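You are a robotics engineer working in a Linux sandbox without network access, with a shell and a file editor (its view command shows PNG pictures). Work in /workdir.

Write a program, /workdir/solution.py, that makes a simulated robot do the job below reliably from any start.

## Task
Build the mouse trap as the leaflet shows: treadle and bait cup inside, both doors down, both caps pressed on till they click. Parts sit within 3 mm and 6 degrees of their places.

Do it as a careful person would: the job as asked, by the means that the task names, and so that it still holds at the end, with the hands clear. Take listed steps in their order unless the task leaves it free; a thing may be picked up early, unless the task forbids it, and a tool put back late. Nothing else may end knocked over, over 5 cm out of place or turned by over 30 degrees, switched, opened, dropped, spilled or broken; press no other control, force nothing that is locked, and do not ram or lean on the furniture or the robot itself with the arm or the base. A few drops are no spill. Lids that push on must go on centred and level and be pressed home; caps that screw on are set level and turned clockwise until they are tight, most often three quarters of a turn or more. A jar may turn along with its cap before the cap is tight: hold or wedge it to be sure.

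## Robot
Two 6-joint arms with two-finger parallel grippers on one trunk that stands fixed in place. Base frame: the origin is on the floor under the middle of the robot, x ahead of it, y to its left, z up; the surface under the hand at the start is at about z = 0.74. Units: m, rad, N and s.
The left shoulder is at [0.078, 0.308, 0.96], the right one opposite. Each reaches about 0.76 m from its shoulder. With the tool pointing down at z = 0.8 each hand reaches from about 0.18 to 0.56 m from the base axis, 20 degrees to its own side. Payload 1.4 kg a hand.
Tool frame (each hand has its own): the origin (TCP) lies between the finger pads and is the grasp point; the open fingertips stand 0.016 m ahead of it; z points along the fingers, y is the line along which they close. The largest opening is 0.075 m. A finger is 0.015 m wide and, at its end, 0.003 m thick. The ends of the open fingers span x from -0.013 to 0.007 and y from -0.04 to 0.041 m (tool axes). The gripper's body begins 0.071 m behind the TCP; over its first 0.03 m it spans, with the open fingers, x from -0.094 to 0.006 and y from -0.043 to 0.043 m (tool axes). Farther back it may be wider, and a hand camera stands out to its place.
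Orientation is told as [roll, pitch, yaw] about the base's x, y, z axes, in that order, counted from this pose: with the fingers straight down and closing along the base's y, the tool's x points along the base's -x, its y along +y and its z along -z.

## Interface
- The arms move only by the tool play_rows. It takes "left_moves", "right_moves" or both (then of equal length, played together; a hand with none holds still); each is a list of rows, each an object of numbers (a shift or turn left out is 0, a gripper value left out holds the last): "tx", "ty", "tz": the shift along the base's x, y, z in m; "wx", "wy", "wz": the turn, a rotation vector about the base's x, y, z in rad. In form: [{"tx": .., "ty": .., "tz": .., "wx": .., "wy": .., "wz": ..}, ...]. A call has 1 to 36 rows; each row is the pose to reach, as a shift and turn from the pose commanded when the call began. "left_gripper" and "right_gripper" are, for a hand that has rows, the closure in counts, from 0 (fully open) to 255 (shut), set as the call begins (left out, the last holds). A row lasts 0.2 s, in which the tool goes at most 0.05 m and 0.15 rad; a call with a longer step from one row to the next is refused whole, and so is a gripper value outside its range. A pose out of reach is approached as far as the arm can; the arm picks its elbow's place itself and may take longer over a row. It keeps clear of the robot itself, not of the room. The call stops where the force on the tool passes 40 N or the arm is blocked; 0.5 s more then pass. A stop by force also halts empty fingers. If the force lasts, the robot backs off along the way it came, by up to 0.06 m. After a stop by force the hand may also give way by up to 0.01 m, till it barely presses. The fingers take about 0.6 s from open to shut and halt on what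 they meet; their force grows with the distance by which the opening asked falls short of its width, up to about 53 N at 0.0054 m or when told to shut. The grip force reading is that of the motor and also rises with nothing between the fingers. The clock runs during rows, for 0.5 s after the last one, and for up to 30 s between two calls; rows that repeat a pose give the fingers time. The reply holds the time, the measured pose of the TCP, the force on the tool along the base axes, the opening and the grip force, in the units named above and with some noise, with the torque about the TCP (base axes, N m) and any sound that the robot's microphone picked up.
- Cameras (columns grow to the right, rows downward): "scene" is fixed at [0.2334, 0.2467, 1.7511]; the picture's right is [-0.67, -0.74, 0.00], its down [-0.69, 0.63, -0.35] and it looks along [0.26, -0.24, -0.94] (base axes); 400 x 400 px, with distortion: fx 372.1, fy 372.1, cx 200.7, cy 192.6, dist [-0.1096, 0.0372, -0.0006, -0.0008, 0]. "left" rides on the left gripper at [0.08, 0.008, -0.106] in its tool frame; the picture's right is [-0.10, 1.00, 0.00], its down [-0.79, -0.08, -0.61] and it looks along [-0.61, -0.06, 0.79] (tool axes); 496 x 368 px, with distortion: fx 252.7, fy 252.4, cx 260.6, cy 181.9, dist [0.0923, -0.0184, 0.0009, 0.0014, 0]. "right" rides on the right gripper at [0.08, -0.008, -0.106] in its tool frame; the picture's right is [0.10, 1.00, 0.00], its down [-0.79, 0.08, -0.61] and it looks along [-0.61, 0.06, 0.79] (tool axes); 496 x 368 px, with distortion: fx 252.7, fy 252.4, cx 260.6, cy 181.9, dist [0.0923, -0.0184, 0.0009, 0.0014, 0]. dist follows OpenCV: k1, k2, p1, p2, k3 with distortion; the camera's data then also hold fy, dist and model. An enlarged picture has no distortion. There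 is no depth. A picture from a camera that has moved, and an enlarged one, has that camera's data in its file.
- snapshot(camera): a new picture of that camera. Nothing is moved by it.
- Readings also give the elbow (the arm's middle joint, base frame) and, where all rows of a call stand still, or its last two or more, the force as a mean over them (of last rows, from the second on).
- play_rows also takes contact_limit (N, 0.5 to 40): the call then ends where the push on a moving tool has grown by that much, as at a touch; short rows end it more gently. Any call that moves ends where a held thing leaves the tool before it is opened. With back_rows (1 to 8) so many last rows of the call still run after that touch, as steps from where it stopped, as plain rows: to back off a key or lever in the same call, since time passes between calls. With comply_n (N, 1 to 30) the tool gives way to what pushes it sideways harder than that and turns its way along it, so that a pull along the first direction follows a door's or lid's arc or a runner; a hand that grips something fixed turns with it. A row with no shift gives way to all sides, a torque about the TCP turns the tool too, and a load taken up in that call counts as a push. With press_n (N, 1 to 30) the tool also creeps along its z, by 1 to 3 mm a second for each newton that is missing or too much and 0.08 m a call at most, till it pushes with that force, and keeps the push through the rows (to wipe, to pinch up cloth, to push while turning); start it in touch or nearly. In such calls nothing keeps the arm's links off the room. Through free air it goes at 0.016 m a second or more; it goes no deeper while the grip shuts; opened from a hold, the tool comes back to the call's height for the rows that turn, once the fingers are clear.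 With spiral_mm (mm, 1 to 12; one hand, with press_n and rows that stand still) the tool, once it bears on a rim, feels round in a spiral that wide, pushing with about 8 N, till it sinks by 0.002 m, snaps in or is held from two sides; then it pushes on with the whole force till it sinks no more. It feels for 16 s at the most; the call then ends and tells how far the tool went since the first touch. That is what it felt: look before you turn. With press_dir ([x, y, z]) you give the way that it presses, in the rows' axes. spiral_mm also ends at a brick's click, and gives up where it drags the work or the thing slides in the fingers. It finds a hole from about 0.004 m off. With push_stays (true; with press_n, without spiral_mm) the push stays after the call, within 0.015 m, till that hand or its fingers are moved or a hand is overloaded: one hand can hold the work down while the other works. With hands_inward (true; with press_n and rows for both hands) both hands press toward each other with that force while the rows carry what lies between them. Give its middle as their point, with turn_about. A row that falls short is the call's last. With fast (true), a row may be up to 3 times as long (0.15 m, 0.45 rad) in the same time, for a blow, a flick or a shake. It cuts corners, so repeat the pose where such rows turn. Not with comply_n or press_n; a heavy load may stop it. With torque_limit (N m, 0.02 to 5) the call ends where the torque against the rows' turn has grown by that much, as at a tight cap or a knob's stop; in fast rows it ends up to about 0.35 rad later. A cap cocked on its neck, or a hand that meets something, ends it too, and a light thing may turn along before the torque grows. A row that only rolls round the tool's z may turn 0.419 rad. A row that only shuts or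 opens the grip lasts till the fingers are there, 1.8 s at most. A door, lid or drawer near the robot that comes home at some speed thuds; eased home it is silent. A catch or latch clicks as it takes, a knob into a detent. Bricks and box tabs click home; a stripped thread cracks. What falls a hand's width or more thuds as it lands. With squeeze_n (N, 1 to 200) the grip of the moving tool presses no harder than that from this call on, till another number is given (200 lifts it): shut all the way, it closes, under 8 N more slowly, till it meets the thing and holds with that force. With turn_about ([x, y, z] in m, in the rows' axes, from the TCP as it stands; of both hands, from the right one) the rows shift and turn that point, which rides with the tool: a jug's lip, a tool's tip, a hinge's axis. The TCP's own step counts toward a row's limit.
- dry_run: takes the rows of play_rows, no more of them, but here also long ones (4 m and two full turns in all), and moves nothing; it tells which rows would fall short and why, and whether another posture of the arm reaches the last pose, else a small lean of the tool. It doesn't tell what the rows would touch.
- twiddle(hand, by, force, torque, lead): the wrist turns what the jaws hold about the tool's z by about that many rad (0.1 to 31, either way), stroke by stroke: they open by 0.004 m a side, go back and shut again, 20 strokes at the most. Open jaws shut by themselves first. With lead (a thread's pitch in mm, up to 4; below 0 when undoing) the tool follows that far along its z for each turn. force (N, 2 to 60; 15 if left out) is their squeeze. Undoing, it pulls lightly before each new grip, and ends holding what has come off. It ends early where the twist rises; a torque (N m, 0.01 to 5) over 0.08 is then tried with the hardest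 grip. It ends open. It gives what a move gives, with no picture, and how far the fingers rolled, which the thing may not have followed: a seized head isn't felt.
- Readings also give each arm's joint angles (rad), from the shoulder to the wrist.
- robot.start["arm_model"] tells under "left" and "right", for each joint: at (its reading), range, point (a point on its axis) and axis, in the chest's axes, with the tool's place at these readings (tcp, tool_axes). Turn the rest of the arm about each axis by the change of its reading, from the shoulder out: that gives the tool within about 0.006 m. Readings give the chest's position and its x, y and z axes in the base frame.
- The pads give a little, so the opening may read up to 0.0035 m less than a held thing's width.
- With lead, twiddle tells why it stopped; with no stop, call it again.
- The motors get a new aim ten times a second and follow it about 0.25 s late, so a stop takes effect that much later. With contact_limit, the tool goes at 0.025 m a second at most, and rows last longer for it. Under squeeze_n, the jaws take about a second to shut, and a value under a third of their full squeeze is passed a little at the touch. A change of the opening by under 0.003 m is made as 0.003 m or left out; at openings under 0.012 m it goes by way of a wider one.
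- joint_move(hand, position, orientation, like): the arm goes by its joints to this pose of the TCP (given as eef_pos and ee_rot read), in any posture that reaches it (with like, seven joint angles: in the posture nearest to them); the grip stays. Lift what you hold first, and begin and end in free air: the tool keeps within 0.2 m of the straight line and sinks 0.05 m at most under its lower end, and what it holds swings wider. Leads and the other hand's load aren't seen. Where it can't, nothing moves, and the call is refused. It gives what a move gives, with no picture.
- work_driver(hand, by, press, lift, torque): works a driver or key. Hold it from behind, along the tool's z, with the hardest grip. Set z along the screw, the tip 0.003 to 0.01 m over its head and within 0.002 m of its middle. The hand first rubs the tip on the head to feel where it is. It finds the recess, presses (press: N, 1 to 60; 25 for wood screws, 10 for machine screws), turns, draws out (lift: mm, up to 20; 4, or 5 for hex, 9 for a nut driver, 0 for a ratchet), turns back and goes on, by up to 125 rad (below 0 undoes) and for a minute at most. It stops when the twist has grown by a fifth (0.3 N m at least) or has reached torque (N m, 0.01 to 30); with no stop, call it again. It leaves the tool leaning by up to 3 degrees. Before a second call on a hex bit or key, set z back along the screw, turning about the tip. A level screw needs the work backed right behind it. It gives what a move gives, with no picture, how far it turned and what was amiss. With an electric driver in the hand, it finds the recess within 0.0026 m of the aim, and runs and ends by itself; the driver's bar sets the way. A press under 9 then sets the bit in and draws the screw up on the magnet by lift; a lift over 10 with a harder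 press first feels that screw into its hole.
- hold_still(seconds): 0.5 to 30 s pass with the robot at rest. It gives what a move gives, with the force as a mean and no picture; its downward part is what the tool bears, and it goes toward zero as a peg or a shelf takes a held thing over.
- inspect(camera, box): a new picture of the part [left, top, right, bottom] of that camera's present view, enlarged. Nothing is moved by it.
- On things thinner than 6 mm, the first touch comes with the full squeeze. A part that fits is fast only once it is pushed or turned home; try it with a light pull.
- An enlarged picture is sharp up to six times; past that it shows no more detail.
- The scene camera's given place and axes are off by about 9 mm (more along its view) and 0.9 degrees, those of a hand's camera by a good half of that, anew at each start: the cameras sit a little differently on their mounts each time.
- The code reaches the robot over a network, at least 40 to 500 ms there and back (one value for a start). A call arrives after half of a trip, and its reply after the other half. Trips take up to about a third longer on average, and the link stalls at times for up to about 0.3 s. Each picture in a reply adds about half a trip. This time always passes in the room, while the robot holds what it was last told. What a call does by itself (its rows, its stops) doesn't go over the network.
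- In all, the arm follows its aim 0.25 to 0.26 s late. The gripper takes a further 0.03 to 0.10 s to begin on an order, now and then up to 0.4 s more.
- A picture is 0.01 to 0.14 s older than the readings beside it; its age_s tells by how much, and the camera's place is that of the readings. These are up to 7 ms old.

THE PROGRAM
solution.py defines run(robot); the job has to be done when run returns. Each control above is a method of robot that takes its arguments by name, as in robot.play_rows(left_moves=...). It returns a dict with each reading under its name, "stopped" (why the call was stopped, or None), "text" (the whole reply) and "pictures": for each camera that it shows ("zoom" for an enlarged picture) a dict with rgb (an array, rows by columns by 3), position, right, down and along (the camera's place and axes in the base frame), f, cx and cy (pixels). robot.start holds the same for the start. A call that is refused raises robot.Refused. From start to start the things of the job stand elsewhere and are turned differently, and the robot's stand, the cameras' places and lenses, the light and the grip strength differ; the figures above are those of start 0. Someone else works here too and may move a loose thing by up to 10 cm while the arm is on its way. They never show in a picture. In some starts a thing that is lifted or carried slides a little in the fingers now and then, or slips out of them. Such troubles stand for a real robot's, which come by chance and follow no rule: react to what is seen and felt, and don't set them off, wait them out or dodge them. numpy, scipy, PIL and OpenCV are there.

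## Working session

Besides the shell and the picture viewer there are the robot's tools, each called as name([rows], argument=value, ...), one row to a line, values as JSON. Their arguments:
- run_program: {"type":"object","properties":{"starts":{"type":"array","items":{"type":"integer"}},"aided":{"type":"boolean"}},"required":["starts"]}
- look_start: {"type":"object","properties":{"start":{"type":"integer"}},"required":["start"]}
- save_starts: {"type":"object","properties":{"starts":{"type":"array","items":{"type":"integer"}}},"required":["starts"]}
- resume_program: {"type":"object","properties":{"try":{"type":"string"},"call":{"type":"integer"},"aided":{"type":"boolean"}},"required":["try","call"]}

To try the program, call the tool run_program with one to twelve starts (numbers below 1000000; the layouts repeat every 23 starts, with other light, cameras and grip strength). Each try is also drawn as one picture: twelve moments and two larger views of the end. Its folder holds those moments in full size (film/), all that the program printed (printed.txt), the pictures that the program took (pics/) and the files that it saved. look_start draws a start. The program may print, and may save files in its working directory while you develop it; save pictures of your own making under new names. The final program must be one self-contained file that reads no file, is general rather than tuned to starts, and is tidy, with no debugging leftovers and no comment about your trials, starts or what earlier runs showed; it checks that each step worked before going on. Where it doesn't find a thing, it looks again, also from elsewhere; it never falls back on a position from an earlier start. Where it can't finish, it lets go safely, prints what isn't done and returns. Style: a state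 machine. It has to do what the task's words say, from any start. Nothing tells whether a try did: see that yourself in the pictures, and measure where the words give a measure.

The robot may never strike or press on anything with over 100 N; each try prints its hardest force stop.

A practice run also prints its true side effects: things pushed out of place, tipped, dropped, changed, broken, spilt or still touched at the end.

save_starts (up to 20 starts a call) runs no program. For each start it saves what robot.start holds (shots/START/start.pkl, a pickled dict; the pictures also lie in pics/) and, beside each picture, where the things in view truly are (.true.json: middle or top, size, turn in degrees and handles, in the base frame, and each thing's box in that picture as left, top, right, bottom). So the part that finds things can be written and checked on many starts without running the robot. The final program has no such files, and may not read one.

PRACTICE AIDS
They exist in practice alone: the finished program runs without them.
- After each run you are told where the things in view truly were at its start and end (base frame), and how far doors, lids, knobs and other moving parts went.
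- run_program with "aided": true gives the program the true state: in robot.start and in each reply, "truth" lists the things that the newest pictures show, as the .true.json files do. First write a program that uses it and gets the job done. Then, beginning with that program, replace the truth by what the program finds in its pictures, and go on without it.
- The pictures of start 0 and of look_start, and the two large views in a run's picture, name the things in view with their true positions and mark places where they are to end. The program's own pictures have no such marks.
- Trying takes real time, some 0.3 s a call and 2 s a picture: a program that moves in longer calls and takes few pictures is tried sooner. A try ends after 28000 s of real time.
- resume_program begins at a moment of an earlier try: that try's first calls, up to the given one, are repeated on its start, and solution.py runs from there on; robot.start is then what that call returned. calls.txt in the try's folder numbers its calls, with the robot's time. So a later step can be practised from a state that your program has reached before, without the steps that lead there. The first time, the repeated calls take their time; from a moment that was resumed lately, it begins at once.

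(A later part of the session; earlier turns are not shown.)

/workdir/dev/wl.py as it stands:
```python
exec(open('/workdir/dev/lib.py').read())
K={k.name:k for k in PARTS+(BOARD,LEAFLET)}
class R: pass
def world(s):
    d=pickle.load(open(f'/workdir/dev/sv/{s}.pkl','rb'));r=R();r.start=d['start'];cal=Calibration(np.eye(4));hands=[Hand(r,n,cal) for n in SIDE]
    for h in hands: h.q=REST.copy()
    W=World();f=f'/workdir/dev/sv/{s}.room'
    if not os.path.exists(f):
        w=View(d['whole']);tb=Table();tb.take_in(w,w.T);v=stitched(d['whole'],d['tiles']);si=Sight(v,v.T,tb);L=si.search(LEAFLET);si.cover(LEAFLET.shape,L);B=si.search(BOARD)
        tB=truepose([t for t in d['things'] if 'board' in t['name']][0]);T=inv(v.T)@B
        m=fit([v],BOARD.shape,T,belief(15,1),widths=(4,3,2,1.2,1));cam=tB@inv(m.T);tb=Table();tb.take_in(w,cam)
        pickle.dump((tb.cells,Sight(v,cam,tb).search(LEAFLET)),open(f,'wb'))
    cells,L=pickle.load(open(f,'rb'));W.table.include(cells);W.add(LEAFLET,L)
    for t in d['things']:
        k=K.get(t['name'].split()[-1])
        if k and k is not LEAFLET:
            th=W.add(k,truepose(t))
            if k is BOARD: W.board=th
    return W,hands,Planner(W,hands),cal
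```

```bash
cd /workdir; cat src/j_job.py
```

```text
# ---------------------------------------------------------------- the state machine

MOST_TROUBLES, MOST_PLANS, MOST_SEARCHES = 14, 60, 3
# Where a part is tried, in mm away from the camera and aside, each time that it has caught on something.
PROBES = [(0, 0), (0, 0), (1.2, 0), (-1.2, 0), (0, 0), (0, 1), (0, -1), (2.4, 0), (-2.4, 0), (0, 0)]
PRESSES, FIRM, LIGHT = (3, 7, 11, 15, 21, 28), 11, 3
HEADINGS = {"left": (0, 0.5, 1.0), "right": (0, 0.5)}


def square(middle, dx, dy):
    """The corners of a patch of the table."""
    return np.array([(middle[0] + x, middle[1] + y, TABLE_Z) for x in (-dx, dx) for y in (-dy, dy)])


def offset(shape, A, B):
    """How far the lower corners of a shape lie apart at two poses: sideways at most, and in height on average."""
    foot = shape.hull[shape.hull[:, 2] < shape.low[2] + 3 * MM]
    if np.ptp(foot, axis=0).max() < 0.03:
        foot = foot.mean(0, keepdims=True)
    d = apply(A, foot) - apply(B, foot)
    return np.linalg.norm(d[:, :2], axis=1).max(), d[:, 2].mean()


class Job:
    """Each state is a method that returns the next state. A state that cannot go on raises Trouble.

    pick and place are the holds of the present move, and busy is the one of them that is being worked on.
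    exit is the way on which the load leaves where it is, and goal is its seat as the hand's camera sees it.
    """

    def __init__(self, robot):
        self.robot, self.world = robot, World()
        self.calibration = Calibration(View(robot.start["pictures"]["scene"]).T)
        self.hands = [Hand(robot, name, self.calibration) for name in SIDE]
        self.eyes = Eyes(robot, self.world, self.hands, self.calibration)
        self.planner = Planner(self.world, self.hands)
        self.pick = self.place = self.busy = self.goal = self.exit = None
        self.troubles = self.jams = self.plans = self.reroutes = self.searches = 0
        self.calibrated, self.pressed = False, set()

    def run(self):
        state = self.locate
        while state:
            try:
                state = state()
            except (Trouble, self.robot.Refused) as trouble:
                print(f"{state.__name__}: {trouble}")
                self.troubles += 1
                state = self.recover if self.troubles <= MOST_TROUBLES else self.give_up

    # ------------------------------------------------------------ moves that several states share

    def other(self, hand):
        return self.hands[hand is self.hands[0]]

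    def route(self, hand, start, goal):
        way = self.world.route(hand, start, goal, self.other(hand))
        if way is None:
            raise Trouble("there is no clear way")
        return way

    def travel(self, hand, goal):
        hand.travel(self.route(hand, hand.joints(), goal), 0.04)

    def way_out(self, hand):
        """Joint angles that take the hand, with what it holds, up above all that stands on the table."""
        height = SAFE_Z + 0.02 - min(lowest(shape, hand.tool() @ at) for shape, at in hand.bodies())
        if height < 0.005:
            return [hand.joints()]
        ways = (way_up(hand, hand.tool(), share * height, height, 0) for share in (0.9, 0.6, 0.3, 0.1))
        return next(filter(None, ways), [hand.joints() + 0.4 * (resting(0) - hand.joints()) * [0, 1, 1, 1, 0, 0]])

    def back_off(self, hand):
        if np.abs(self.way_out(hand)[-1] - hand.joints()).max() > 0.001:
            hand.relax()
            hand.travel(self.way_out(hand), 0.008)

    def bring(self, place, way_out):
        """Takes the load from here, by the way out, to above its place, as low as the things under it allow."""
        hand = place.hand
        way = [*way_out, *self.route(hand, way_out[-1], place.upper[-1]), *([] if place.seat else place.way[:-6:-1])]
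        hand.travel(self.world.lowered(hand, way), 0.022)

    def park(self, hand, posture=None):
        if posture is None:
            posture = self.world.parking(hand.name)
        if np.abs(hand.joints() - posture).max() < 0.12:
            return
        if self.world.board:
            self.travel(hand, posture)
        else:
            hand.travel([posture], 0.04)

    def scene_views(self):
        """Views of the scene camera, the arms standing each time where they hide least of what is not yet seen."""
        eye = self.calibration.scene()[:3, 3]
        x, y = np.mgrid[0.2:0.72:0.03, -0.5:0.55:0.03].reshape(2, -1)
        rays = unit(np.c_[x, y, np.full(len(x), TABLE_Z)] - eye)
        for _ in range(3):
            unseen = np.zeros(len(rays), bool)
            for hand in sorted(self.hands, key=lambda hand: -np.abs(hand.joints() - REST)[1:].sum()):
                centres = balls(hand.name, np.array([resting(heading) for heading in HEADINGS[hand.name]]))
                hidden = (np.linalg.norm(np.cross(centres[:, :, None] - eye, rays), axis=-1) < RADII[:, None] + 0.03).any(1)
                best = np.argmin(hidden.sum(1))
                self.park(hand, resting(HEADINGS[hand.name][best]))
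                unseen |= hidden[best]
            yield self.eyes.scene_view()
            rays = rays[unseen]

    def lookouts(self, hand, points, count):
        """Takes the hand to postures from which its camera sees these points, and yields it at each."""
        self.park(self.other(hand))
        for q in self.planner.viewpoints(hand, points, count, self.other(hand)):
            self.travel(hand, q)
            yield hand

    def nearest_first(self, point):
        return sorted(self.hands, key=lambda hand: np.linalg.norm(arm_base(hand.name) - point))

    def board_lookouts(self, count):
        board = self.world.board
        for hand in self.nearest_first(board.T[:3, 3]):
            yield from self.lookouts(hand, apply(board.T, board.shape.corners[0]), count)

    def hand_views(self):
        """Views of the hands' cameras over all of the table."""
        for hand in self.hands:
            for x, y in (0.35, 0.12), (0.6, 0.12), (0.55, 0.4), (0.28, 0.45):
                for _ in self.lookouts(hand, square((x, y * SIDE[hand.name]), 0.1, 0.15), 1):
                    yield self.eyes.hand_view(hand)

    def hunting_grounds(self, lost):
        """Where a lost part may be: where it was last, and where the scene camera shows its colour."""
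        world, kind = self.world, lost.kind
        grounds = [] if lost.T is None else [apply(lost.T, lost.shape.middle)]
        yield from grounds
        for view, camera in self.scene_views():
            sight = Sight(view, camera, world.table, world.of(LEAFLET, BOARD, *PARTS))
            for place, _ in sight.spots(kind, sight.evidence(kind, kind.look.gloss / 2))[:2]:
                if all(np.linalg.norm((place - other)[:2]) > 0.06 for other in grounds):
                    grounds.append(place)
                    yield place

    def unconfirmed(self, seats):
        """Those of the filled seats whose parts the hands' cameras do not show in them."""
        lookouts = self.board_lookouts(2)
        while seats and (hand := next(lookouts, None)):
            seats = [seat for seat in seats if not self.eyes.sees_seated(hand, seat, self.world.built[seat])]
        return seats

    def astray(self):
        """Whether the load has slid in the fingers, or its seat has moved, too far for the planned way."""
        place = self.place
        slid, turned = gap(PAD, place.hand.hold @ place.grip.G @ PAD)
        moved, swung = gap(self.world.board.T @ place.local, place.T) if place.seat else (0, 0)
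        return slid > 5 * MM or turned > 6 * DEG or moved > 12 * MM or swung > 8 * DEG

    def sight_goal(self, free=True):
        """Measures the held thing and the board, and from them where the thing has to go."""
        hand = self.place.hand
        seen = self.eyes.measure_board(hand, [hand.picture(), self.eyes.measure_held(hand)], learn=free)
        if seen is None:
            raise Trouble("the board is not seen")
        if free and hand.load.quality < 0.3:
            raise Trouble(f"the {hand.load.kind.name} is not seen in the fingers")
        hand.reckon(seen @ self.place.local @ inv(self.goal), free)
        self.goal = seen @ self.place.local

    def off_goal(self):
        hand = self.place.hand
        return offset(hand.load.shape, hand.tool() @ hand.hold, self.goal)

    # ------------------------------------------------------------ getting to know the table

    def locate(self):
        self.world.forget(self.world.board or Thing(BOARD, None))
        self.world.board = None
        for view, camera in self.scene_views():
            self.eyes.find_leaflet(view, camera)
            if (self.world.board or self.eyes.find_board(view, camera)) and self.world.of(LEAFLET):
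                return self.calibrate
        raise Trouble("the board or the leaflet is not found")

    def calibrate(self):
        board = self.world.board
        for hand in self.hands:
            self.park(self.other(hand))
            fingers = good = 0
            for width in OPEN, 0.05, 0.025:
                hand.grip(width)
                fingers += self.eyes.measure_fingers(hand)
            for _ in self.lookouts(hand, apply(board.T, board.shape.corners[0]), 9):
                view = hand.picture(apply(board.T, board.shape.hull), 20 if good > 1 else 60)
                good += self.eyes.measure_board(hand, [view], 0.1) is not None
                fingers = fingers or self.eyes.measure_fingers(hand)
                if good == 5:
                    break
            if good < 3 or not fingers:
                raise Trouble("the hand's camera does not find the board or the fingers")
            self.eyes.settle_flip(hand)
        self.calibrated = True
        self.world.table.start_anew()
        view, camera = next(self.scene_views())
        self.eyes.find_leaflet(view, camera)
        self.eyes.take_stock(view, camera)
        return self.survey

    def survey(self):
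        """Looks for the missing parts, standing on the table. Those that are not found may have fallen."""
        for views in self.scene_views(), self.hand_views():
            while self.world.missing() and (lookout := next(views, None)):
                self.eyes.take_stock(*lookout)
        if self.world.missing():
            self.world.ghosts, self.world.lost = [], [Thing(kind, None) for kind in self.world.missing()]
        return self.plan

    def hunt(self):
        """Looks for a part that may have fallen."""
        world = self.world
        lost = world.lost.pop(0)
        kind, seats = lost.kind, [seat for seat in world.open_seats() if seat.kind is lost.kind]
        for ground in self.hunting_grounds(lost):
            for hand in self.nearest_first(ground):
                sights = [self.eyes.close_sight(hand, kind) for _ in self.lookouts(hand, square(ground, 0.07, 0.07), 3)]
                sights = [sight for sight in sights if sight.wood is not None]
                likely = [world.board.T @ seat.T @ R for seat in seats for R in kind.turns[:2]]
                T = Hunt(kind, sights, world.of(LEAFLET, BOARD, *PARTS)).search(ground, likely) if len(sights) > 1 else None
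                if T is not None:
                    local = inv(world.board.T) @ T
                    seat = next((seat for seat in seats if seat.takes(local)), None)
                    if seat and (kind is not CAP or seat in self.pressed):
                        world.build_in(seat, local)
                    else:
                        world.add(kind, kind.at_rest(T))
                    return self.plan
        self.searches += 1
        if self.searches == MOST_SEARCHES:
            print(f"The {kind.name} is nowhere to be seen.")
            return self.give_up
        return self.plan

    def find_board(self):
        """After a trouble: makes sure where the board and the loose parts are."""
        loads = [hand.load for hand in self.hands if hand.load]
        if self.world.board in loads:
            return self.reroute
        for view, camera in self.scene_views():
            if self.eyes.find_board(view, camera):
                break
        self.eyes.audit(view, camera, [thing for thing in self.world.of(*PARTS) if thing not in loads])
        self.calibration.loosen_board(3 * MM)
        if loads:
            return self.reroute
        if not any(self.eyes.measure_board(hand, [hand.picture()], 0.05) is not None for hand in self.board_lookouts(2)):
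            raise Trouble("the board is not seen")
        return self.verify

    def verify(self):
        """Looks over the parts that are built in, as long as the tunnel does not shut them in."""
        if not any(seat.kind is TUNNEL for seat in self.world.built):
            for seat in self.unconfirmed(list(self.world.built)):
                self.world.reopen(seat)
        return self.plan

    # ------------------------------------------------------------ moving one thing

    def plan(self):
        if not self.world.open_seats():
            return self.review
        if self.world.lost:
            return self.hunt
        if self.world.missing():
            return self.survey
        self.plans += 1
        move = self.plans < MOST_PLANS and self.planner.next_move()
        if not move:
            print(f"There is no way to fetch the {self.world.open_seats()[0].kind.name}.")
            return self.give_up
        self.pick, self.place = move
        return self.approach

    def approach(self):
        pick, hand, thing = self.pick, self.pick.hand, self.pick.thing
        self.busy, self.reroutes = pick, 0
        self.world.move(thing, pick.T)
        self.park(self.other(hand))
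        hand.grip(pick.opening)
        self.travel(hand, pick.way[-1])
        if thing is self.world.board:
            if self.eyes.measure_board(hand, [hand.picture()], 0.1) is None:
                return self.find_board
        elif not self.eyes.find_again(hand, thing):
            self.world.miss(thing)
            return self.plan
        distance, angle = gap(thing.T, pick.T)
        if distance > 0.025 or angle > 15 * DEG or self.world.missing():
            return self.plan
        if distance > 5 * MM or angle > 6 * DEG:
            again = self.planner.hold(hand, thing, pick.grip, thing.T)
            if not again or again.blockers or gap(again.T, pick.T)[1] > 20 * DEG:
                return self.withdraw
            self.pick = self.busy = again
        return self.grasp

    def grasp(self):
        pick, hand, thing = self.pick, self.pick.hand, self.pick.thing
        above, goal, via = shift(z=pick.rise), thing.T @ pick.grip.G, pick.upper[::-1]
        for _ in range(4):
            hand.settle(above @ goal, via)
            seen, via = self.eyes.measure_loose(hand, thing), []
            if seen is None or gap(thing.T, pick.T)[0] > 12 * MM or gap(thing.T, pick.T)[1] > 15 * DEG:
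                return self.withdraw
            hand.reckon(seen @ pick.grip.G @ inv(goal))
            goal = seen @ pick.grip.G
            if gap(hand.tool(), above @ goal)[0] < 2 * MM:
                break
        if self.place.track:
            hand.descend(shift(z=-0.01) @ goal)
            return self.drag
        if hand.descend(goal) > 3 * MM:
            raise Trouble(f"the fingers do not get down to the {thing.kind.name}")
        hand.grip(0, thing.kind.squeeze)
        if not max(pick.grip.width - 4.5 * MM, pick.grip.width / 3) < hand.width < pick.grip.after.width + 4 * MM:
            hand.grip(pick.opening)
            raise Trouble(f"the fingers do not hold the {thing.kind.name} as they should")
        slip = log6(inv(hand.tool() @ PAD) @ goal @ PAD) * [1, 0, 1, 0, 1, 0]
        hand.take(thing, PAD @ exp6(slip) @ inv(PAD) @ inv(pick.grip.after.G))
        self.busy, self.jams = self.place, 0
        if thing.kind is CAP and self.place.seat and gap(thing.T, self.place.T)[0] < 7 * MM:
            self.goal = thing.kind.like(self.place.T, thing.T)
            self.place.local = inv(self.world.board.T) @ self.goal
            return self.press
        return self.lift

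    def drag(self):
        """Draws a thing along the table under the shut fingertips, which keep a light push on it."""
        place, hand, thing = self.place, self.place.hand, self.place.thing
        start, origin = hand.aimed(), thing.T
        for moved in place.track:
            hand.glide(shift(z=(hand.tool() - start)[2, 3] - 4 * MM) @ moved @ start)
            thing.T = moved @ origin
        hand.relax()
        hand.rise(place.rise, place.upper)
        self.planner.failed.append(self.pick)
        if not self.eyes.find_again(hand, thing):
            self.world.lose(thing)
        return self.plan

    def withdraw(self):
        self.planner.failed.append(self.pick)
        self.pick.hand.travel(self.pick.upper, 0.02)
        return self.plan

    def lift(self):
        pick, hand = self.pick, self.pick.hand
        hand.rise(pick.rise)
        self.eyes.measure_held(hand)
        self.exit = pick.upper
        return self.carry

    def reroute(self):
        """Plans anew for the thing in the fingers. If that has happened often, the thing is put down."""
        pick, seat = self.pick, (self.place.onward or self.place).seat
        self.eyes.measure_held(pick.hand)
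        self.exit = self.way_out(pick.hand)
        self.reroutes += 1
        place = self.reroutes < 6 and self.planner.reroute(pick, seat if self.reroutes < 3 else None)
        if not place:
            print(f"There is no place for the {pick.thing.kind.name}.")
            return self.give_up
        self.busy = self.place = place
        self.jams = 0
        return self.carry

    def carry(self):
        place, hand = self.place, self.place.hand
        if self.astray():
            return self.reroute
        self.bring(place, self.exit)
        if not place.seat:
            return self.set_down
        if self.eyes.measure_board(hand, [hand.picture()], 0.1) is None:
            raise Trouble("the board is not seen")
        self.eyes.measure_held(hand)
        if self.astray():
            return self.reroute
        self.goal = self.world.board.T @ place.local
        hand.settle(shift(z=place.rise - 0.005) @ self.goal @ inv(hand.hold), place.upper[::-1])
        self.sight_goal()
        return self.line_up

    def set_down(self):
        place, hand = self.place, self.place.hand
        hand.settle(shift(z=place.rise) @ place.T @ inv(hand.hold))
        hand.reckon(np.eye(4))
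        self.eyes.measure_held(hand)
        if self.astray():
            return self.reroute
        if place.swung:
            return self.pivot
        hand.descend(shift(z=-12 * MM) @ place.T @ inv(hand.hold))
        return self.release

    def pivot(self):
        """Swings a door in the lightly shut fingers, its foot on the table, till it lies along them."""
        place, swung, hand = self.place, self.place.swung, self.place.hand
        start = place.T @ inv(hand.hold)
        sweep = (swung.T @ swung.grip.G - place.T @ place.grip.G)[:3, 3]
        hand.descend(shift(z=3 * MM) @ start)
        hand.grip(0, LIGHT)
        way = [shift(*sweep * [share, share, (share + 3 * share ** 2) / 4]) @ start for share in np.linspace(0, 1, 7)]
        hand.go(hand.steps([hand.solve(T) for T in way + way[-1:] * 2], STEP))
        hand.grip(0)
        hand.take(place.thing, inv(way[-1]) @ swung.T)
        hand.trust(hand.hold, 2, 3)
        self.pick, self.place, self.busy = swung, place.onward, place.onward
        return self.lift

    def line_up(self):
        place, hand = self.place, self.place.hand
        for _ in range(5):
            if self.astray():
                return self.reroute
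            hand.settle(shift(z=place.seat.gate) @ self.goal @ inv(hand.hold))
            self.sight_goal()
            if hand.looks >= 3 and self.off_goal()[0] < 1.5 * MM:
                break
        return self.insert

    def insert(self):
        """Lowers the part into its seat. Where it catches on something low down, it is nudged towards the seat's middle."""
        place, hand = self.place, self.place.hand
        away = unit((self.goal - hand.camera())[:3, 3] * [1, 1, 0])
        farther, aside = np.array(PROBES[self.jams]) * MM
        lead, down = farther * away + aside * np.cross(Z, away), (2 if place.seat.kind is CAP else -3) * MM
        for _ in range(3):
            hand.descend(shift(*(lead + down * Z)) @ self.goal @ inv(hand.hold))
            self.sight_goal(free=False)
            side, height = self.off_goal()
            if place.seat.kind is CAP and height < 7 * MM:
                return self.press
            if height < 2.5 * MM:
                return self.release
            if height > place.seat.gate - 0.02 or side > 6 * MM:
                break
            lead = (self.goal - hand.tool() @ hand.hold)[:3, 3] * [0.5, 0.5, 0]
            hand.relax()
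            hand.rise(4 * MM)
        return self.unjam

    def unjam(self):
        place, hand = self.place, self.place.hand
        self.jams += 1
        if self.jams == len(PROBES):
            raise Trouble(f"the {place.seat.kind.name} does not go into its place")
        hand.relax()
        hand.rise((self.goal @ inv(hand.hold) - hand.aimed())[2, 3] + place.seat.gate + 3 * MM)
        hand.trust(hand.hold, 0.6, 0.5)
        self.calibration.loosen_board(MM)
        return self.line_up

    def press(self):
        """Pushes a cap on, harder and harder, till it clicks."""
        hand = self.place.hand
        for force in PRESSES:
            if not hand.press(self.goal @ inv(hand.hold), force) or "snap" in hand.heard and force >= FIRM:
                break
        hand.relax()
        if "snap" not in hand.heard:
            self.sight_goal(free=False)
            if self.off_goal()[1] > 1.2 * MM:
                return self.unjam
        self.pressed.add(self.place.seat)
        return self.release

    def release(self):
        place, hand, thing, world = self.place, self.place.hand, self.place.thing, self.world
        hand.relax()
        thing.T, hand.load, self.busy = hand.tool() @ hand.hold, None, None
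        standing = thing.kind.stands(place.T) and thing.T[2, 2] > 0.95
        if standing:
            thing.T = thing.kind.levelled(thing.T)
        if thing is world.board:
            self.planner.board_moves += 1
            self.calibration.set_board(BOARD.levelled(thing.T), 4 * MM)
        elif not standing or thing.kind is DOOR:
            world.lose(thing)
        hand.grip(place.opening)
        if place.clear is not None:
            hand.glide(hand.aimed() @ place.clear)
        if place.seat:
            hand.rise(0.03)
            return self.check
        hand.rise(place.rise, place.upper)
        if thing is world.board:
            if self.eyes.measure_board(hand, [hand.picture()], 0.03) is None:
                return self.find_board
            return self.verify
        if thing in world.things and not self.eyes.find_again(hand, thing):
            world.lose(thing)
        return self.plan

    def check(self):
        place, hand, world = self.place, self.place.hand, self.world
        self.calibration.loosen_board(0.3 * MM)
        seated = self.eyes.sees_seated(hand, place.seat, place.local)
        if seated:
            world.lost.remove(place.thing)
            world.build_in(place.seat, place.local)
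        hand.rise(place.rise - 0.03, place.upper)
        if not seated:
            raise Trouble(f"the {place.seat.kind.name} is not seen in its place")
        return self.verify if [seat.kind for seat in world.open_seats()[:1]] == [TUNNEL] else self.plan

    # ------------------------------------------------------------ troubles and ending

    def recover(self):
        for hand in self.hands:
            if hand.dropped():
                thing, hand.load, self.busy = hand.load, None, None
                thing.T = hand.tool() @ hand.hold
                if thing is self.world.board:
                    thing.T = BOARD.levelled(thing.T)
                    self.calibration.set_board(thing.T, 0.02)
                else:
                    self.world.lose(thing)
            self.back_off(hand)
        if self.busy:
            self.planner.failed.append(self.busy)
            self.busy = None
        return self.find_board if self.calibrated else self.locate

    def review(self):
        amiss = self.unconfirmed([seat for seat in self.world.built if seat.kind not in (TREADLE, CUP)])
        for hand in self.hands:
            with suppress(Trouble, self.robot.Refused):
                self.park(hand)
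        print("Not seen in place at the last look: " + ", ".join(seat.kind.name for seat in amiss) if amiss
              else "The trap is built.")

    def give_up(self):
        """Puts down what is held, takes the hands away and tells what is left to do."""
        for hand in self.hands:
            if hand.load and not hand.dropped():
                with suppress(Trouble, self.robot.Refused):
                    hand.relax()
                    self.bring(self.planner.reroute(self.pick, None) or self.pick, self.way_out(hand))
                with suppress(Trouble, self.robot.Refused):
                    hand.descend(shift(z=-0.012) @ laid(hand.load.shape, hand.tool() @ hand.hold) @ inv(hand.hold))
            with suppress(Trouble, self.robot.Refused):
                opening, hand.load = hand.width + 0.015 * bool(hand.load), None
                hand.relax()
                hand.grip(opening)
                self.back_off(hand)
        print("Not built in:", ", ".join(seat.kind.name for seat in self.world.open_seats()) or "nothing")


def run(robot):
    Job(robot).run()
```

```bash
cd /workdir; cat src/g_world.py src/d_rig.py
```

```text
# ---------------------------------------------------------------- what stands where

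SAFE_Z = TABLE_Z + 0.11
TUCKED = np.array([0, -0.15, 1.75, 1.2, 0, 0])
BARE_HAND = [(gripper_shape(OPEN), np.eye(4))]


def resting(heading):
    return np.r_[heading, REST[1:]]


def clears_table(gripper, T):
    """Whether the fingers are above the table, and the camera well above it."""
    return lowest(gripper, T) > TABLE_Z + MM and apply(T, gripper.corners[-1])[:, 2].min() > TABLE_Z + 0.008


def arms_apart(name, q, other, other_q):
    distances = np.linalg.norm(balls(name, q)[..., None, :] - balls(other, other_q), axis=-1)
    return (distances - RADII - RADII[:, None]).min() > 0.025


class World:
    """The table and all that is known to stand on it.

    built maps each filled seat to its part's pose on the board, whose shape takes the part in. lost are parts that
    may have fallen, at their last known poses. missed are sightings that proved false, and ghosts did so twice.
    """

    def __init__(self):
        self.table, self.frame, self.board = Table(), Thing(FRAME, np.eye(4)), None
        self.things, self.built, self.lost, self.missed, self.ghosts = [self.frame], {}, [], [], []

    def of(self, *kinds):
        return [thing for thing in self.things if thing.kind in kinds]

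    def near(self, T):
        return [part for part in self.of(*PARTS) if np.linalg.norm(part.T[:2, 3] - T[:2, 3]) < 0.16]

    def open_seats(self):
        return [seat for seat in LEAFLET_STEPS if seat not in self.built]

    def missing(self):
        """The kinds of the parts that are still needed and not found, once for each part."""
        wanted = [seat.kind for seat in self.open_seats()]
        return [kind for kind in PARTS for _ in range(wanted.count(kind) - len(self.of(kind)))]

    def add(self, kind, T):
        thing = Thing(kind, T)
        self.things.append(thing)
        if kind is DOOR and kind.stands(T):
            thing.stand = self.add(RACK, T)
        if kind in PARTS:
            self.table.include(T[:2, 3] + 0.08 * unit(T[:2, 3]))
        return thing

    def move(self, thing, T):
        for one in filter(None, (thing, thing.stand)):
            one.T = T

    def forget(self, thing):
        self.things = [one for one in self.things if one not in (thing, thing.stand)]

    def lose(self, thing):
        self.forget(thing)
        self.lost.append(thing)

    def miss(self, thing):
        """Takes in that a part is not where it was seen."""
        if not thing.kind.stands(thing.T):
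            return self.lose(thing)
        self.forget(thing)
        again = any(one.kind is thing.kind and gap(one.T, thing.T)[0] < 0.015 for one in self.missed)
        (self.ghosts if again else self.missed).append(thing)

    def assembly(self, without=None):
        parts = [(seat.kind.shape, T) for seat, T in self.built.items() if seat is not without]
        return joined([(BOARD.shape, np.eye(4))] + parts)

    def build_in(self, seat, local):
        self.built[seat] = seat.kind.like(seat.T, local)
        self.board.shape = self.assembly()

    def reopen(self, seat):
        self.lose(Thing(seat.kind, self.board.T @ self.built.pop(seat)))
        self.board.shape = self.assembly()

    def in_way(self, name, q, bodies, skip=(), margin=0.0, wall=0.02):
        """The things that the arm at q comes too near to. bodies are (shape, pose in the tool frame), gripper first.

        The table and the walls count as the robot's frame, which cannot be moved either.
        """
        tool, centres, radii = forward(name, q), balls(name, q)[:ARM_BALLS], RADII[:ARM_BALLS] + margin
        bodies = [(shape, tool @ at) for shape, at in bodies]
        corners = np.vstack([apply(T, shape.hull) for shape, T in bodies])
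        if (corners[:, 2].min() < TABLE_Z + margin or apply(tool, bodies[0][0].corners[-1])[:, 2].min() < TABLE_Z + 0.008
                or self.table.inside(corners)[1].min() < wall + margin or (self.table.inside(centres)[1] < radii).any()):
            return [self.frame]
        things = [thing for thing in self.things if thing not in skip]
        middles = np.array([thing.T[:3, :3] @ thing.shape.middle + thing.T[:3, 3] for thing in things])[:, None]
        reach = np.array([thing.shape.size / 2 + thing.kind.berth + margin for thing in things])
        by_hand = np.linalg.norm(middles - corners, axis=2).min(1) < reach + 0.05
        by_arm = (np.linalg.norm(middles - centres, axis=2) - radii).min(1) < reach
        return [thing for thing, hand_near, arm_near in zip(things, by_hand, by_arm) if (
            hand_near and any(not apart(shape, T, thing.shape, thing.T, margin + thing.kind.berth) for shape, T in bodies)
            or arm_near and thing is not self.frame and (thing.shape.distance(apply(inv(thing.T), centres)) < radii).any())]

    def parking(self, name):
        """The posture in which an arm waits: drawn in, and turned as far outward as the walls allow."""
        postures = map(resting, np.linspace(-0.7, 0.5, 7))
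        return next((q for q in postures if not self.in_way(name, q, BARE_HAND, margin=0.025)), resting(0))

    def route(self, hand, start, goal, other):
        """Joint angles to pass on a clear way from start to goal, or None."""
        name, bodies = hand.name, hand.bodies()
        skip, floor = [hand.load], SAFE_Z + 0.04 if self.missing() else SAFE_Z - 0.025
        ends = forward(name, np.array([start, goal]))
        floor = min([floor] + [lowest(shape, T @ at) - 0.005 for shape, at in bodies for T in ends])
        close = set(self.in_way(name, start, bodies, skip))

        def clear(q, margin):
            T = forward(name, q)
            gone, left = np.linalg.norm(T[:3, 3] - ends[:, :3, 3], axis=1)
            hit = set(self.in_way(name, q, bodies, skip, min(margin, 0.2 * min(gone, left) - 0.003), 0.012))
            return (min(lowest(shape, T @ at) for shape, at in bodies) > floor
                    and arms_apart(name, q, other.name, other.joints()) and not (hit - close if gone < 0.06 else hit))

        raised = [inverse(name, shift(z=z) @ ends) for z in (0.025, 0.06)]
        tucked = [[q + share * (TUCKED - q) * [0, 1, 1, 1, 0, 0] for q in (start, goal)] for share in (0.1, 0.2, 0.4, 0.7, 1)]
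        ways = [[*via, goal] for via in [[]] + [via for via in raised if hand.allows(via).all()] + tucked]
        for margin in 0.016, 0.002:
            for way in ways:
                if all(clear(q, margin) for a, b in zip([start] + way, way)
                       for q in np.linspace(a, b, int((np.abs(b - a) * [2, 2, 2, 1, 1, 0.6]).max() / 0.1) + 2)[1:]):
                    return way
        return None

    def lowered(self, hand, way):
        """The same way with the load only just above what stands under it, so that it cannot fall far."""
        tools, bodies = forward(hand.name, np.array(hand.steps(way, 0.02, hand.joints()))), hand.bodies()
        floors = tools[:, 2, 3].copy()
        for k, T in enumerate(tools[1:-1], 1):
            for q in inverse(hand.name, np.array([shift(z=-depth) @ T for depth in np.arange(0.01, 0.2, 0.01)])):
                if not hand.allows(q) or self.in_way(hand.name, q, bodies, [hand.load], 0.014):
                    break
                floors[k] -= 0.01
        rows = np.arange(len(tools))
        ramps = floors - 0.02 * np.maximum(np.abs(rows[:, None] - rows) - 1, 0)
        tools[:, 2, 3] = np.minimum(tools[:, 2, 3], ramps.max(1))
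        return inverse(hand.name, tools)

    def on_board(self, thing):
        return not apart(thing.shape, thing.T, TRAP.shape, self.board.T, 2 * MM)

    def room(self, shape, poses, others):
        """How far a shape at each of these poses stays from the others and from the table's edges, seen from above."""
        cell, corner = 0.004, np.array([-0.1, -1.0])
        cells = np.dstack(np.mgrid[:325, :500]) * cell + corner
        free = np.uint8(np.minimum(*self.table.inside(cells)) > 0.01)
        for other in others:
            for corners in other.shape.corners:
                ij = np.int32(np.rint((apply(other.T, corners)[:, :2] - corner) / cell))
                cv2.fillConvexPoly(free, cv2.convexHull(ij[:, ::-1].copy()), 0)
        distance = cv2.distanceTransform(free, cv2.DIST_L2, 5) * cell
        counts = ((shape.high - shape.low) / 0.02).astype(int) + 2
        points = np.stack(np.meshgrid(*map(np.linspace, shape.low, shape.high, counts))).reshape(3, -1)
        ij = np.rint((poses[:, :2, :3] @ points + poses[:, :2, 3:] - corner[:, None]) / cell).astype(int)
        return distance[ij[:, 0].clip(0, 324), ij[:, 1].clip(0, 499)].min(1)

# ---------------------------------------------------------------- calibration

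def camera_mount(name):
    s = SIDE[name]
    u, _, vt = np.linalg.svd([[-0.0975 * s, -0.787, -0.6092], [0.9952, -0.0771 * s, -0.0596 * s], [0, -0.6121, 0.7908]])
    return pose(u @ vt, (0.08, 0.008 * s, -0.106))


class Calibration:
    """A Kalman filter over each arm's joint offsets, sag and camera mount, the scene camera and the board."""
    ARM, SCENE, BOARD = {"left": 0, "right": 18}, slice(36, 42), slice(42, 48)
    PLAY = np.array([2.5, 1.5, 1.5, 2.0, 2.0, 2.0]) * 1e-3

    def __init__(self, scene):
        arm = np.r_[[0.04] * 6, 0, 0.002, 0.003, 0.006, 0.015, 0, 4 * MM, 4 * MM, 6 * MM, [0.5 * DEG] * 3]
        self.P = np.diag(np.r_[arm, arm, 7 * MM, 7 * MM, 12 * MM, [0.8 * DEG] * 3, np.zeros(6)] ** 2)
        self.x = np.zeros(48)
        self.x[[7, 8, 9, 10]] = self.x[[25, 26, 27, 28]] = 0.001, 0.003, 0.008, 0.025
        self.given = {"scene": scene, "board": np.eye(4), **{name: camera_mount(name) for name in SIDE}}

    def offsets(self, name):
        return self.x[self.ARM[name]:][:6]

    def error(self, name, q):
        return self.offsets(name) + self.x[self.ARM[name]:][6:12] * gravity_load(name, q)

    def mount(self, name):
        return self.given[name] @ exp6(self.x[self.ARM[name]:][12:18])

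    def scene(self):
        return self.given["scene"] @ exp6(self.x[self.SCENE])

    def board(self):
        return self.given["board"] @ exp6(self.x[self.BOARD])

    def set_board(self, T, doubt):
        self.given["board"] = T
        self.x[self.BOARD] = self.P[self.BOARD] = self.P[:, self.BOARD] = 0
        self.loosen_board(doubt)

    def loosen_board(self, doubt):
        self.P[self.BOARD, self.BOARD] += np.diag(np.array([1, 1, 0, 0, 0, 8]) * doubt) ** 2

    def expect(self, measure, name=None):
        """A pose that follows from the state, how it changes with the state, and its covariance."""
        T, J = measure(), np.zeros((6, 48))
        for k in np.flatnonzero(np.diag(self.P)):
            self.x[k] += 1e-6
            D = inv(T) @ measure()
            self.x[k] -= 1e-6
            J[:, k] = D[[0, 1, 2, 2, 0, 1], [3, 3, 3, 1, 2, 0]] / 1e-6
        S = J @ self.P @ J.T + np.linalg.inv(belief(0.15, 0.05))
        if name:
            play = J[:, self.ARM[name]:][:, :6] * self.PLAY
            S += play @ play.T
        return T, J, S

    def absorb(self, expected, match):
        """Takes in a fit that was made with the expected pose and covariance as its prior."""
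        T, J, S = expected
        gain = self.P @ J.T @ np.linalg.inv(S)
        self.x += gain @ log6(inv(T) @ match.T)
        self.P -= gain @ (S - np.linalg.inv(match.information)) @ gain.T
        self.P = (self.P + self.P.T) / 2


# ---------------------------------------------------------------- one arm

OPEN, STEP = 75 * MM, 4.5 * MM
PAD = shift(-1.5 * MM, 0, 8 * MM)
REST = np.array([0, -0.5, 2.1, 1.25, np.pi / 2, 0])
STIFFNESS = np.array([400, 450, 300, 40, 40, 40])


def in_fingers(hold, mm, degrees):
    """Prior for a held thing: the pads fix it, but for a shift in their plane and a turn in it."""
    to_pad = carried(inv(PAD) @ hold)
    return to_pad.T @ belief((mm, 0.3, mm), (0.8, degrees, 0.8)) @ to_pad


class Trouble(Exception):
    """Something keeps the present step from going on."""


class Hand:
    """An arm with its gripper and camera.

    q is the joint angles as read, and aim is where the joints come to rest, on average, under the present command.
    load is the thing in the fingers, hold its pose in the tool frame, and held the mean and prior for measuring that.
    heard is what the microphone has picked up since the load was taken.
    """

    def __init__(self, robot, name, calibration):
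        self.robot, self.name, self.calibration = robot, name, calibration
        self.lens = View(robot.start["pictures"][name])
        self.load = self.hold = self.held = self.gripped = None
        self.heard = ""
        self.read(robot.start)
        self.aim, self.looks = self.joints(), 0

    def read(self, reply):
        self.q = np.delete(reply[self.name + "_joint angles"], 2)
        self.width = reply[self.name + "_width"]
        self.heard += str(reply.get("heard", ""))

    def dropped(self):
        return bool(self.load) and self.width < self.gripped / 2

    def bodies(self):
        """The gripper and its load, each as shape and pose in the tool frame."""
        return [(gripper_shape(self.width), np.eye(4))] + ([(self.load.shape, self.hold)] if self.load else [])

    def joints(self):
        return self.q + self.calibration.error(self.name, self.q)

    def tool(self):
        return forward(self.name, self.joints())

    def mount(self):
        return self.calibration.mount(self.name)

    def camera(self):
        return self.tool() @ self.mount()

    def aimed(self):
        return forward(self.name, self.aim)

    def as_read(self, q):
        """The tool pose that the robot reads when its joints truly stand at q."""
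        return forward(self.name, q - self.calibration.error(self.name, q - self.calibration.error(self.name, q)))

    def allows(self, q):
        return within_limits(q, 0.1, 0.75) & within_limits(q - self.calibration.offsets(self.name), 0.1, 0.6)

    def strain(self, T):
        """How awkward tool poses are for this arm; infinite where it cannot take them."""
        q = inverse(self.name, T)
        cost = ((np.maximum(1.3 - q[..., 2], 0) / 0.55) ** 2 + 0.5 * (q[..., 3] / 1.45) ** 8
                + 0.5 * (q[..., 4] - np.pi / 2) ** 2 + 0.7 * (q[..., 5] / 1.95) ** 6)
        return np.where(self.allows(q) & (T[..., 2, 2] < -0.3), cost, np.inf)

    def sees_foot(self, grip):
        """Whether the foot of a thing that is held by this grip is in the camera's view."""
        return self.lens.shows(self.lens.pixels(inv(grip.G @ self.mount())[:3, 3]), 20)

    def solve(self, T):
        q = inverse(self.name, T)
        if not within_limits(q - self.calibration.offsets(self.name), 0.02, 0.48):
            raise Trouble("a pose is out of reach")
        return q

    def play(self, aims, **options):
        """Aims at these joint angles, one row for each; tells whether all rows were played."""
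        for k in range(0, len(aims), 36):
            start, rows = self.as_read(self.aim), []
            for T in map(self.as_read, aims[k:k + 36]):
                step = np.r_[T[:3, 3] - start[:3, 3], Rotation.from_matrix(T[:3, :3] @ start[:3, :3].T).as_rotvec()]
                rows.append(dict(zip(("tx", "ty", "tz", "wx", "wy", "wz"), step.tolist())))
            reply = self.robot.play_rows(**{self.name + "_moves": rows}, **options)
            self.read(reply)
            whole = not reply["stopped"] and "as far as the arm can" not in reply["text"]
            self.aim = aims[k:k + 36][-1] if whole else self.joints()
            if self.dropped():
                raise Trouble(f"the {self.load.kind.name} has slipped out of the fingers")
            if not whole:
                return False
        return True

    def steps(self, way, stride, start=None):
        """The way through these joint angles, cut into rows that go no farther than stride."""
        if not np.isfinite(way).all():
            raise Trouble("a pose is out of reach")
        rows = [self.aim if start is None else start]
        for q in way:
            poses = forward(self.name, np.linspace(rows[-1], q, 7))
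            longest = max(max(d / stride, a / min(0.12, 5 * stride)) for d, a in map(gap, poses, poses[1:]))
            rows += list(np.linspace(rows[-1], q, int(6 * longest) + 2)[1:])
        return rows[1:]

    def go(self, rows):
        if not self.play(rows):
            raise Trouble("the arm was stopped")

    def travel(self, way, stride):
        self.aim, self.looks = self.joints(), 0
        self.go(self.steps(way, stride))

    def rise(self, height, onward=()):
        """Goes slowly straight up, then briskly along the onward joint angles."""
        heights = np.linspace(0, max(height, MM), int(max(height, 0) / (10 * MM)) + 2)[1:]
        rows = self.steps([inverse(self.name, shift(z=z) @ self.aimed()) for z in heights], 0.006)
        self.go(rows + self.steps(onward, 0.02, rows[-1]))

    def settle(self, T, via=()):
        """Comes to T from a little above, each joint always from the same side, so that friction acts alike."""
        if len(via):
            self.aim, self.looks = self.joints(), 0
        q = self.solve(T)
        up = 3 * (q - inverse(self.name, shift(z=-5 * MM) @ T))
        back = np.where(np.abs(up) > 0.016, up, np.where(up < -0.003, -0.016, 0.016))
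        self.go(self.steps([*via, q + back], 0.015) + [q + back * k / 3 for k in (3, 2, 1, 0)])

    def reckon(self, moved, free=True):
        """Takes in a look that showed the work moved by so much. In free air it also tells where the arm rests."""
        aim = moved @ self.aimed()
        if free:
            self.looks = 1 if gap(aim, self.tool())[0] > 3 * MM else min(self.looks + 1, 3)
            aim = blend(aim, self.tool(), 1 / self.looks)
        q = inverse(self.name, aim)
        self.aim = q if np.isfinite(q).all() else self.joints()

    def descend(self, T):
        """Goes straight down onto T in short steps till something holds it up; returns how far above T it ends."""
        height = max(self.aimed()[2, 3] - T[2, 3], 0)
        for z in np.linspace(height, 0, int(height / STEP) + 2):
            rows = self.steps([self.solve(shift(z=z) @ T)], STEP)
            if not self.play(rows + rows[-1:]) or self.tool()[2, 3] - T[2, 3] - z > STEP:
                break
        return self.tool()[2, 3] - T[2, 3]

    def glide(self, T):
        self.go(self.steps([self.solve(blend(self.aimed(), T, share)) for share in (0.33, 0.67, 1, 1)], STEP))

    def press(self, T, force):
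        """Pushes straight down from tool pose T: each joint is aimed past it by what its spring then has to bear."""
        q = self.solve(T)
        heights = (forward(self.name, np.vstack([q, q + 1e-5 * np.eye(6)])) @ PAD)[:, 2, 3]
        rows = self.steps([q - force * (heights[1:] - heights[0]) / 1e-5 / STIFFNESS], 0.003)
        return self.play(rows + rows[-1:] * 2)

    def relax(self):
        """Takes back the part of the command that only presses on something."""
        self.play(self.steps([self.joints()], 0.003))

    def grip(self, width, squeeze=200):
        counts = round(255 * (1 - np.clip(width, 0, OPEN) / OPEN))
        self.play([self.aim] * 7, squeeze_n=squeeze, **{self.name + "_gripper": counts})

    def take(self, thing, hold):
        self.load, self.gripped, self.heard, thing.stand, thing.quality = thing, self.width, "", None, 0.0
        self.trust(hold, 1.2, 0.7)

    def trust(self, hold, mm, degrees):
        self.hold, self.held = hold, (hold, in_fingers(hold, mm, degrees))

    def picture(self, points=None, margin=0):
        """A picture that frames these world points with a margin in pixels, or else the whole view."""
        size = self.lens.size
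        middle, span = size / 2, size
        if points is not None:
            uv = np.clip(self.lens.pixels(apply(inv(self.camera()), points)), 0, size)
            span = size * np.clip(((np.ptp(uv, axis=0) + 2 * margin) / size).max(), 0.42, 1)
            middle = np.clip((uv.min(0) + uv.max(0)) / 2, span / 2, size - span / 2)
        box = np.r_[middle - span / 2, middle + span / 2].round().astype(int).tolist()
        return View(self.robot.inspect(camera=self.name, box=box)["pictures"]["zoom"])
```

```bash
cd /workdir/dev; cat x_drag.py; ls ../runs | tail -12; cat t12.py; cat t15.py; cat t18.py; ls sv | head -50
```

```text
def run(robot):
    side = 'right'
    st = dict(robot.start); st['pictures'] = {n: robot.snapshot(camera=n)["pictures"][n] for n in SIDE}
    robot.start = st
    h = Hand(robot, side, Calibration(np.eye(4))); ims = []
    def say(tag):
        p = robot.snapshot(camera='scene')
        t = [(np.round(t['centre'], 3).tolist(), round(t['yaw'])) for t in p.get('truth', []) if 'door' in t['name'] and 'guide' not in t['name']][-1:]
        r = robot.hold_still(seconds=0.5)
        print(tag, h.tool()[:3, 3].round(3), r['right_ft_force'], t)
        ims.append(robot.snapshot(camera=side)['pictures'][side]['rgb'][::-1, ::-1, ::-1])
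    h.grip(0.05); h.rise(0.05); h.grip(0); say('up')
    P = lambda x, y, z, lean=25: tool_pose((0.452 + x, -0.332 + y, 0.74 + z), 0, lean * DEG) @ shift(z=-0.0164)
    h.travel([h.solve(P(0, 0, 0.06)), h.solve(P(0, 0, 0.03))], 0.02); say('over')
    left = h.descend(P(0, 0, -0.01)); z = h.aimed()[2, 3] - P(0, 0, 0)[2, 3]; say('touch %.4f %.4f' % (left, z))
    z += 0.002
    for x, y in (0, -0.04), (0, -0.09), (-0.06, -0.09), (0, -0.12):
        h.glide(P(x, y, z)); say('drag')
    h.rise(0.06); say('end')
    cv2.imwrite('a.png', np.vstack([np.hstack(ims[2:5]), np.hstack(ims[5:8])]))
021_start59
022_start50
023_start50
024_start50
025_start50
026_start60
026_start61
026_start62
026_start63
026_start65
026_start66
027_start18
# offline planner with drops: t12.py KIND N layouts...
exec(open('/workdir/dev/wl.py').read())
kindname,N=sys.argv[1],int(sys.argv[2]);S=[int(a) for a in sys.argv[3:]] or range(23)
def stable(kind):
    hull=ConvexHull(kind.shape.hull);com=kind.shape.skin.mean(0);out=[]
    eq=np.unique(hull.equations.round(3),axis=0)
    for e in eq:
        foot=com-(e[:3]@com+e[3])*e[:3]
        if (hull.equations[:,:3]@foot+hull.equations[:,3]).max()<3e-4:
            P=kind.shape.hull[np.abs(kind.shape.hull@e[:3]+e[3])<6e-4];P=P-P.mean(0);sv=np.linalg.svd(P)[1] if len(P)>2 else [0,0]
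            if sv[1]/np.sqrt(len(P))>0.0019: out.append(-e[:3])
    return out
def rest_pose(kind,xy,rng,W,up=None):
    ups=[u for u in stable(kind) if u[2]<0.9] if kind is not DOOR else [DOOR_LYING[2,:3]]
    if kind is TUNNEL: ups=[Z]
    if kind is GUIDE: ups=[X]
    up=ups[rng.integers(len(ups))] if up is None else up
    R=turn(2,rng.uniform(0,7))@pose(Rotation.align_vectors([Z],[up])[0].as_matrix())
    for r in np.arange(0,0.2,0.004):
        for a in rng.uniform(0,7,6):
            T=laid(kind.shape,shift(xy[0]+r*np.cos(a),xy[1]+r*np.sin(a))@R@shift(*-kind.shape.middle))
            if all(apart(kind.shape,T,o.shape,o.T,0.5*MM) for o in W.things) and min(v.min() for v in W.table.inside(apply(T,kind.shape.hull)))>0.005 and apart(kind.shape,T,TRAP.shape,W.board.T,0.5*MM): return T
def topple(kind,T):
    if kind is DOOR: return T
    if T[2,2]>0.8: return kind.levelled(T)
    ups=stable(kind);up=max(ups,key=lambda u:u@T[2,:3])
    if kind.round and abs(T[2,2])<0.5: up=unit(T[2,:3]*[1,1,0])
    return laid(kind.shape,T@pose(Rotation.align_vectors([T[2,:3]],[up])[0].as_matrix()))
def step(W,hands,P,cal,drop=None):
    for x in hands: x.q=REST.copy();x.load=None
    mv=P.next_move()
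    if not mv: return None
    a,b=mv
    if b.track:
        out=' DRAG:%s%.0f/%d%s'%(a.hand.name[0],np.arccos(-(a.T@a.grip.G)[2,2])/DEG,len(b.track),b.track[-1][:2,3].round(2))+'r%.0f'%(np.arcsin((a.T@a.grip.G)[2,1])/DEG);a.thing.T=b.T;return out
    th=a.thing;h=a.hand;o=[x for x in hands if x is not h][0];o.q=W.parking(o.name)
    rt='';h.width=a.opening
    if W.route(h,h.joints(),a.way[-1],o) is None: rt+='!a'
    h.q=a.way[-5]-cal.error(h.name,a.way[-5]);h.load=th;h.hold=inv(a.grip.after.G);h.width=a.grip.width
    way=W.route(h,a.way[-1],b.way[-1],o);low=None
    if way is None: rt+='!b'
    else:
        low=forward(h.name,W.lowered(h,[*a.upper,*way,*([] if b.seat else b.way[:-6:-1])]))@h.hold
        if not np.isfinite(low).all(): rt+='!nan'
        if W.table.inside(low[:,:3,3])[0].min()<0.01: rt+='!edge'
        if kindname=='none': rt+='h%.0f'%(np.median([lowest(th.shape,T) for T in low])*1000-740)
    out=' %s:%s%.0f%s%s'%(th.kind.name[:3],h.name[0].upper(),np.arccos(-a.grip.G[2,2])/DEG,'(%.1f,%.1f)'%(a.cost,b.cost) if max(a.cost,b.cost)>2.5 else '',rt)
    th.stand=None
    if drop is not None and th.kind.name==kindname and low is not None:
        W.forget(th);T=rest_pose(th.kind,apply(low[drop.integers(len(low))],th.shape.middle),drop,W);W.add(th.kind,T)
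        return out+' DROP[%.2f %.2f up%s]'%(*T[:2,3],T[2,:3].round(0).astype(int))
    if b.swung: out+='~%.0f'%(np.arccos(-b.swung.grip.G[2,2])/DEG);b=b.onward
    if b.seat: W.forget(th); W.build_in(b.seat,b.local)
    else:
        out+='>'
        if th is W.board: th.T=b.T;P.board_moves+=1
        else: th.T=topple(th.kind,b.T)
    return out
def clone(W,hands):
    V=copy(W);V.things=[copy(t) for t in W.things];V.built=dict(W.built)
    m={id(a):b for a,b in zip(W.things,V.things)}
    for t in V.things: t.stand=t.stand and m[id(t.stand)]
    V.board,V.frame=m[id(W.board)],m[id(W.frame)];return V,Planner(V,hands)
def cached(s):
    f=f'/workdir/dev/sv/{s}.{kindname}.state'
    W,hands,P,cal=world(s)
    if os.path.exists(f):
        things,built=pickle.load(open(f,'rb'));W.things=[W.frame];KK={**K,'door rack':RACK}
        for n,T in things:
            if n!='door rack':
                th=W.add(KK[n],T)
                if n=='board': W.board=th
        for k,T in built: W.build_in(LEAFLET_STEPS[k],T)
        return W,hands,P,cal
    while W.open_seats()[0].kind.name!=kindname:
        if not step(W,hands,P,cal): return None
    pickle.dump(([(t.kind.name,t.T) for t in W.things[1:] if t.kind is not RACK or True],[(LEAFLET_STEPS.index(st),T) for st,T in W.built.items()]),open(f,'wb'))
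    return W,hands,P,cal
if __name__=='__main__':
  for s in S:
    t0=time.time()
    if kindname=='none':
        W,hands,P,cal=world(s);out='';n=0
        while W.open_seats() and n<25:
            r=step(W,hands,P,cal);n+=1
            if not r: out+=' STUCK';break
            out+=r
        print(s,'%.0fs'%(time.time()-t0),out,flush=True);continue
    c=cached(s)
    if not c: print(s,'no start');continue
    W0,hands,P0,cal=c
    for k in range(N):
        t0=time.time();W,P=clone(W0,hands);rng=np.random.default_rng(s*100+k);out='';n=0;dropped=False
        which=k%2 if kindname in('door','guide','cap') else 0;nb=len(W.built)
        while W.open_seats() and W.open_seats()[0].kind.name==kindname:
            r=step(W,hands,P,cal,rng if not dropped and len(W.built)-nb==which else None);n+=1
            if not r or n>9:
                out+=' STUCK';pickle.dump(([(t.kind.name,t.T) for t in W.things[1:]],[(LEAFLET_STEPS.index(st),T) for st,T in W.built.items()]),open(f'/workdir/dev/sv/stuck_{kindname}_{s}_{k}.pkl','wb'));break
            dropped|='DROP' in r;out+=r
        print(s,k,'%.0fs'%(time.time()-t0),out,flush=True)
import sys;names=sys.argv[1:];sys.argv=[sys.argv[0],'door','0']
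src=open('/workdir/dev/t12.py').read().replace("if __name__=='__main__':","if 0:");exec(src)
from collections import Counter
def load(name):
    s=int(name.split('_')[1]);W,hands,P,cal=world(s);things,built=pickle.load(open(f'/workdir/dev/sv/stuck_{name}.pkl','rb'));W.things=[W.frame];KK={**K,'door rack':RACK}
    for n,T in things:
        th=Thing(KK[n],T);W.things.append(th)
        if n=='board': W.board=th
    for th in W.of(DOOR):
        th.stand=next((r for r in W.of(RACK) if gap(r.T,th.T)[0]<1e-3),None)
    for k,T in built: W.build_in(LEAFLET_STEPS[k],T)
    return W,hands,P,cal
def plan_view(W,label):
    im=np.full((420,500,3),255,np.uint8);px=lambda P:np.int32(np.c_[250-P[:,1]*420,400-P[:,0]*420])
    c=np.array([(W.table.low[0],W.table.low[1]),(W.table.high[0],W.table.low[1]),(W.table.high[0],W.table.high[1]),(W.table.low[0],W.table.high[1])])@W.table.T[:2,:2].T
    cv2.polylines(im,[px(c)],True,(0,0,0))
    for t in W.things:
        for k,cs in enumerate(t.shape.corners):
            col={'door':(0,0,255) if k else (90,90,90),'door rack':(0,150,200),'leaflet':(200,200,200),'board':(150,200,230) if k==0 else (60,120,60)}.get(t.kind.name,(200,80,0))
            cv2.fillConvexPoly(im,cv2.convexHull(px(apply(t.T,cs))),col)
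    cv2.putText(im,label,(4,14),0,0.5,(0,0,0));return im
if __name__=='__main__':
  ims=[]
  for name in names:
    W,hands,P,cal=load(name);ims.append(plan_view(W,name));kind=W.open_seats()[0].kind
    for th in W.of(kind):
        picks=P.picks(th);why=Counter()
        for h in hands:
            for g in (pinched(kind,th.T) if th.fallen() else kind.grips):
                if not np.isfinite(P.strains(h,kind,th.T,g)[0]): why['reach']+=1;continue
                op=np.clip(g.width+10*MM,0,OPEN);q=inverse(h.name,th.T@g.G)
                why[','.join(t.kind.name[-5:] for t in W.in_way(h.name,q,[(gripper_shape(op),np.eye(4))],[th],-MM)) or 'free']+=1
        print(name,th.T[:2,3].round(2),len(picks),[(p.hand.name[0],round(np.arccos(-p.grip.G[2,2])/DEG),round(p.grip.width/MM),len(p.blockers)) for p in picks][:6],dict(why))
  sheet(ims,'/workdir/dev/o.png',4)
import sys;_n=sys.argv[1:]
exec(open('/workdir/dev/t15.py').read().replace("if __name__=='__main__':\n  ims","if 0:\n  ims"))
kindname='x'
for name in _n:
    W,hands,P,cal=load(name);kind=W.open_seats()[0].kind;out='';t0=time.time()
    for n in range(8):
        if not W.open_seats() or W.open_seats()[0].kind is not kind: break
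        r=step(W,hands,P,cal)
        out+=r or ' STUCK'
        if not r: break
    print(name,'%.0fs'%(time.time()-t0),out,flush=True)
0.door.state
0.pkl
0.room
1.door.state
1.pkl
1.room
10.door.state
10.pkl
10.room
11.door.state
11.pkl
11.room
12.door.state
12.pkl
12.room
13.door.state
13.pkl
13.room
14.door.state
14.pkl
14.room
15.door.state
15.pkl
15.room
16.door.state
16.pkl
16.room
17.door.state
17.pkl
17.room
18.pkl
18.room
18.tunnel.state
19.door.state
19.pkl
19.room
2.door.state
2.pkl
2.room
20.door.state
20.pkl
20.room
21.door.state
21.pkl
21.room
22.door.state
22.pkl
22.room
3.door.state
3.pkl
```

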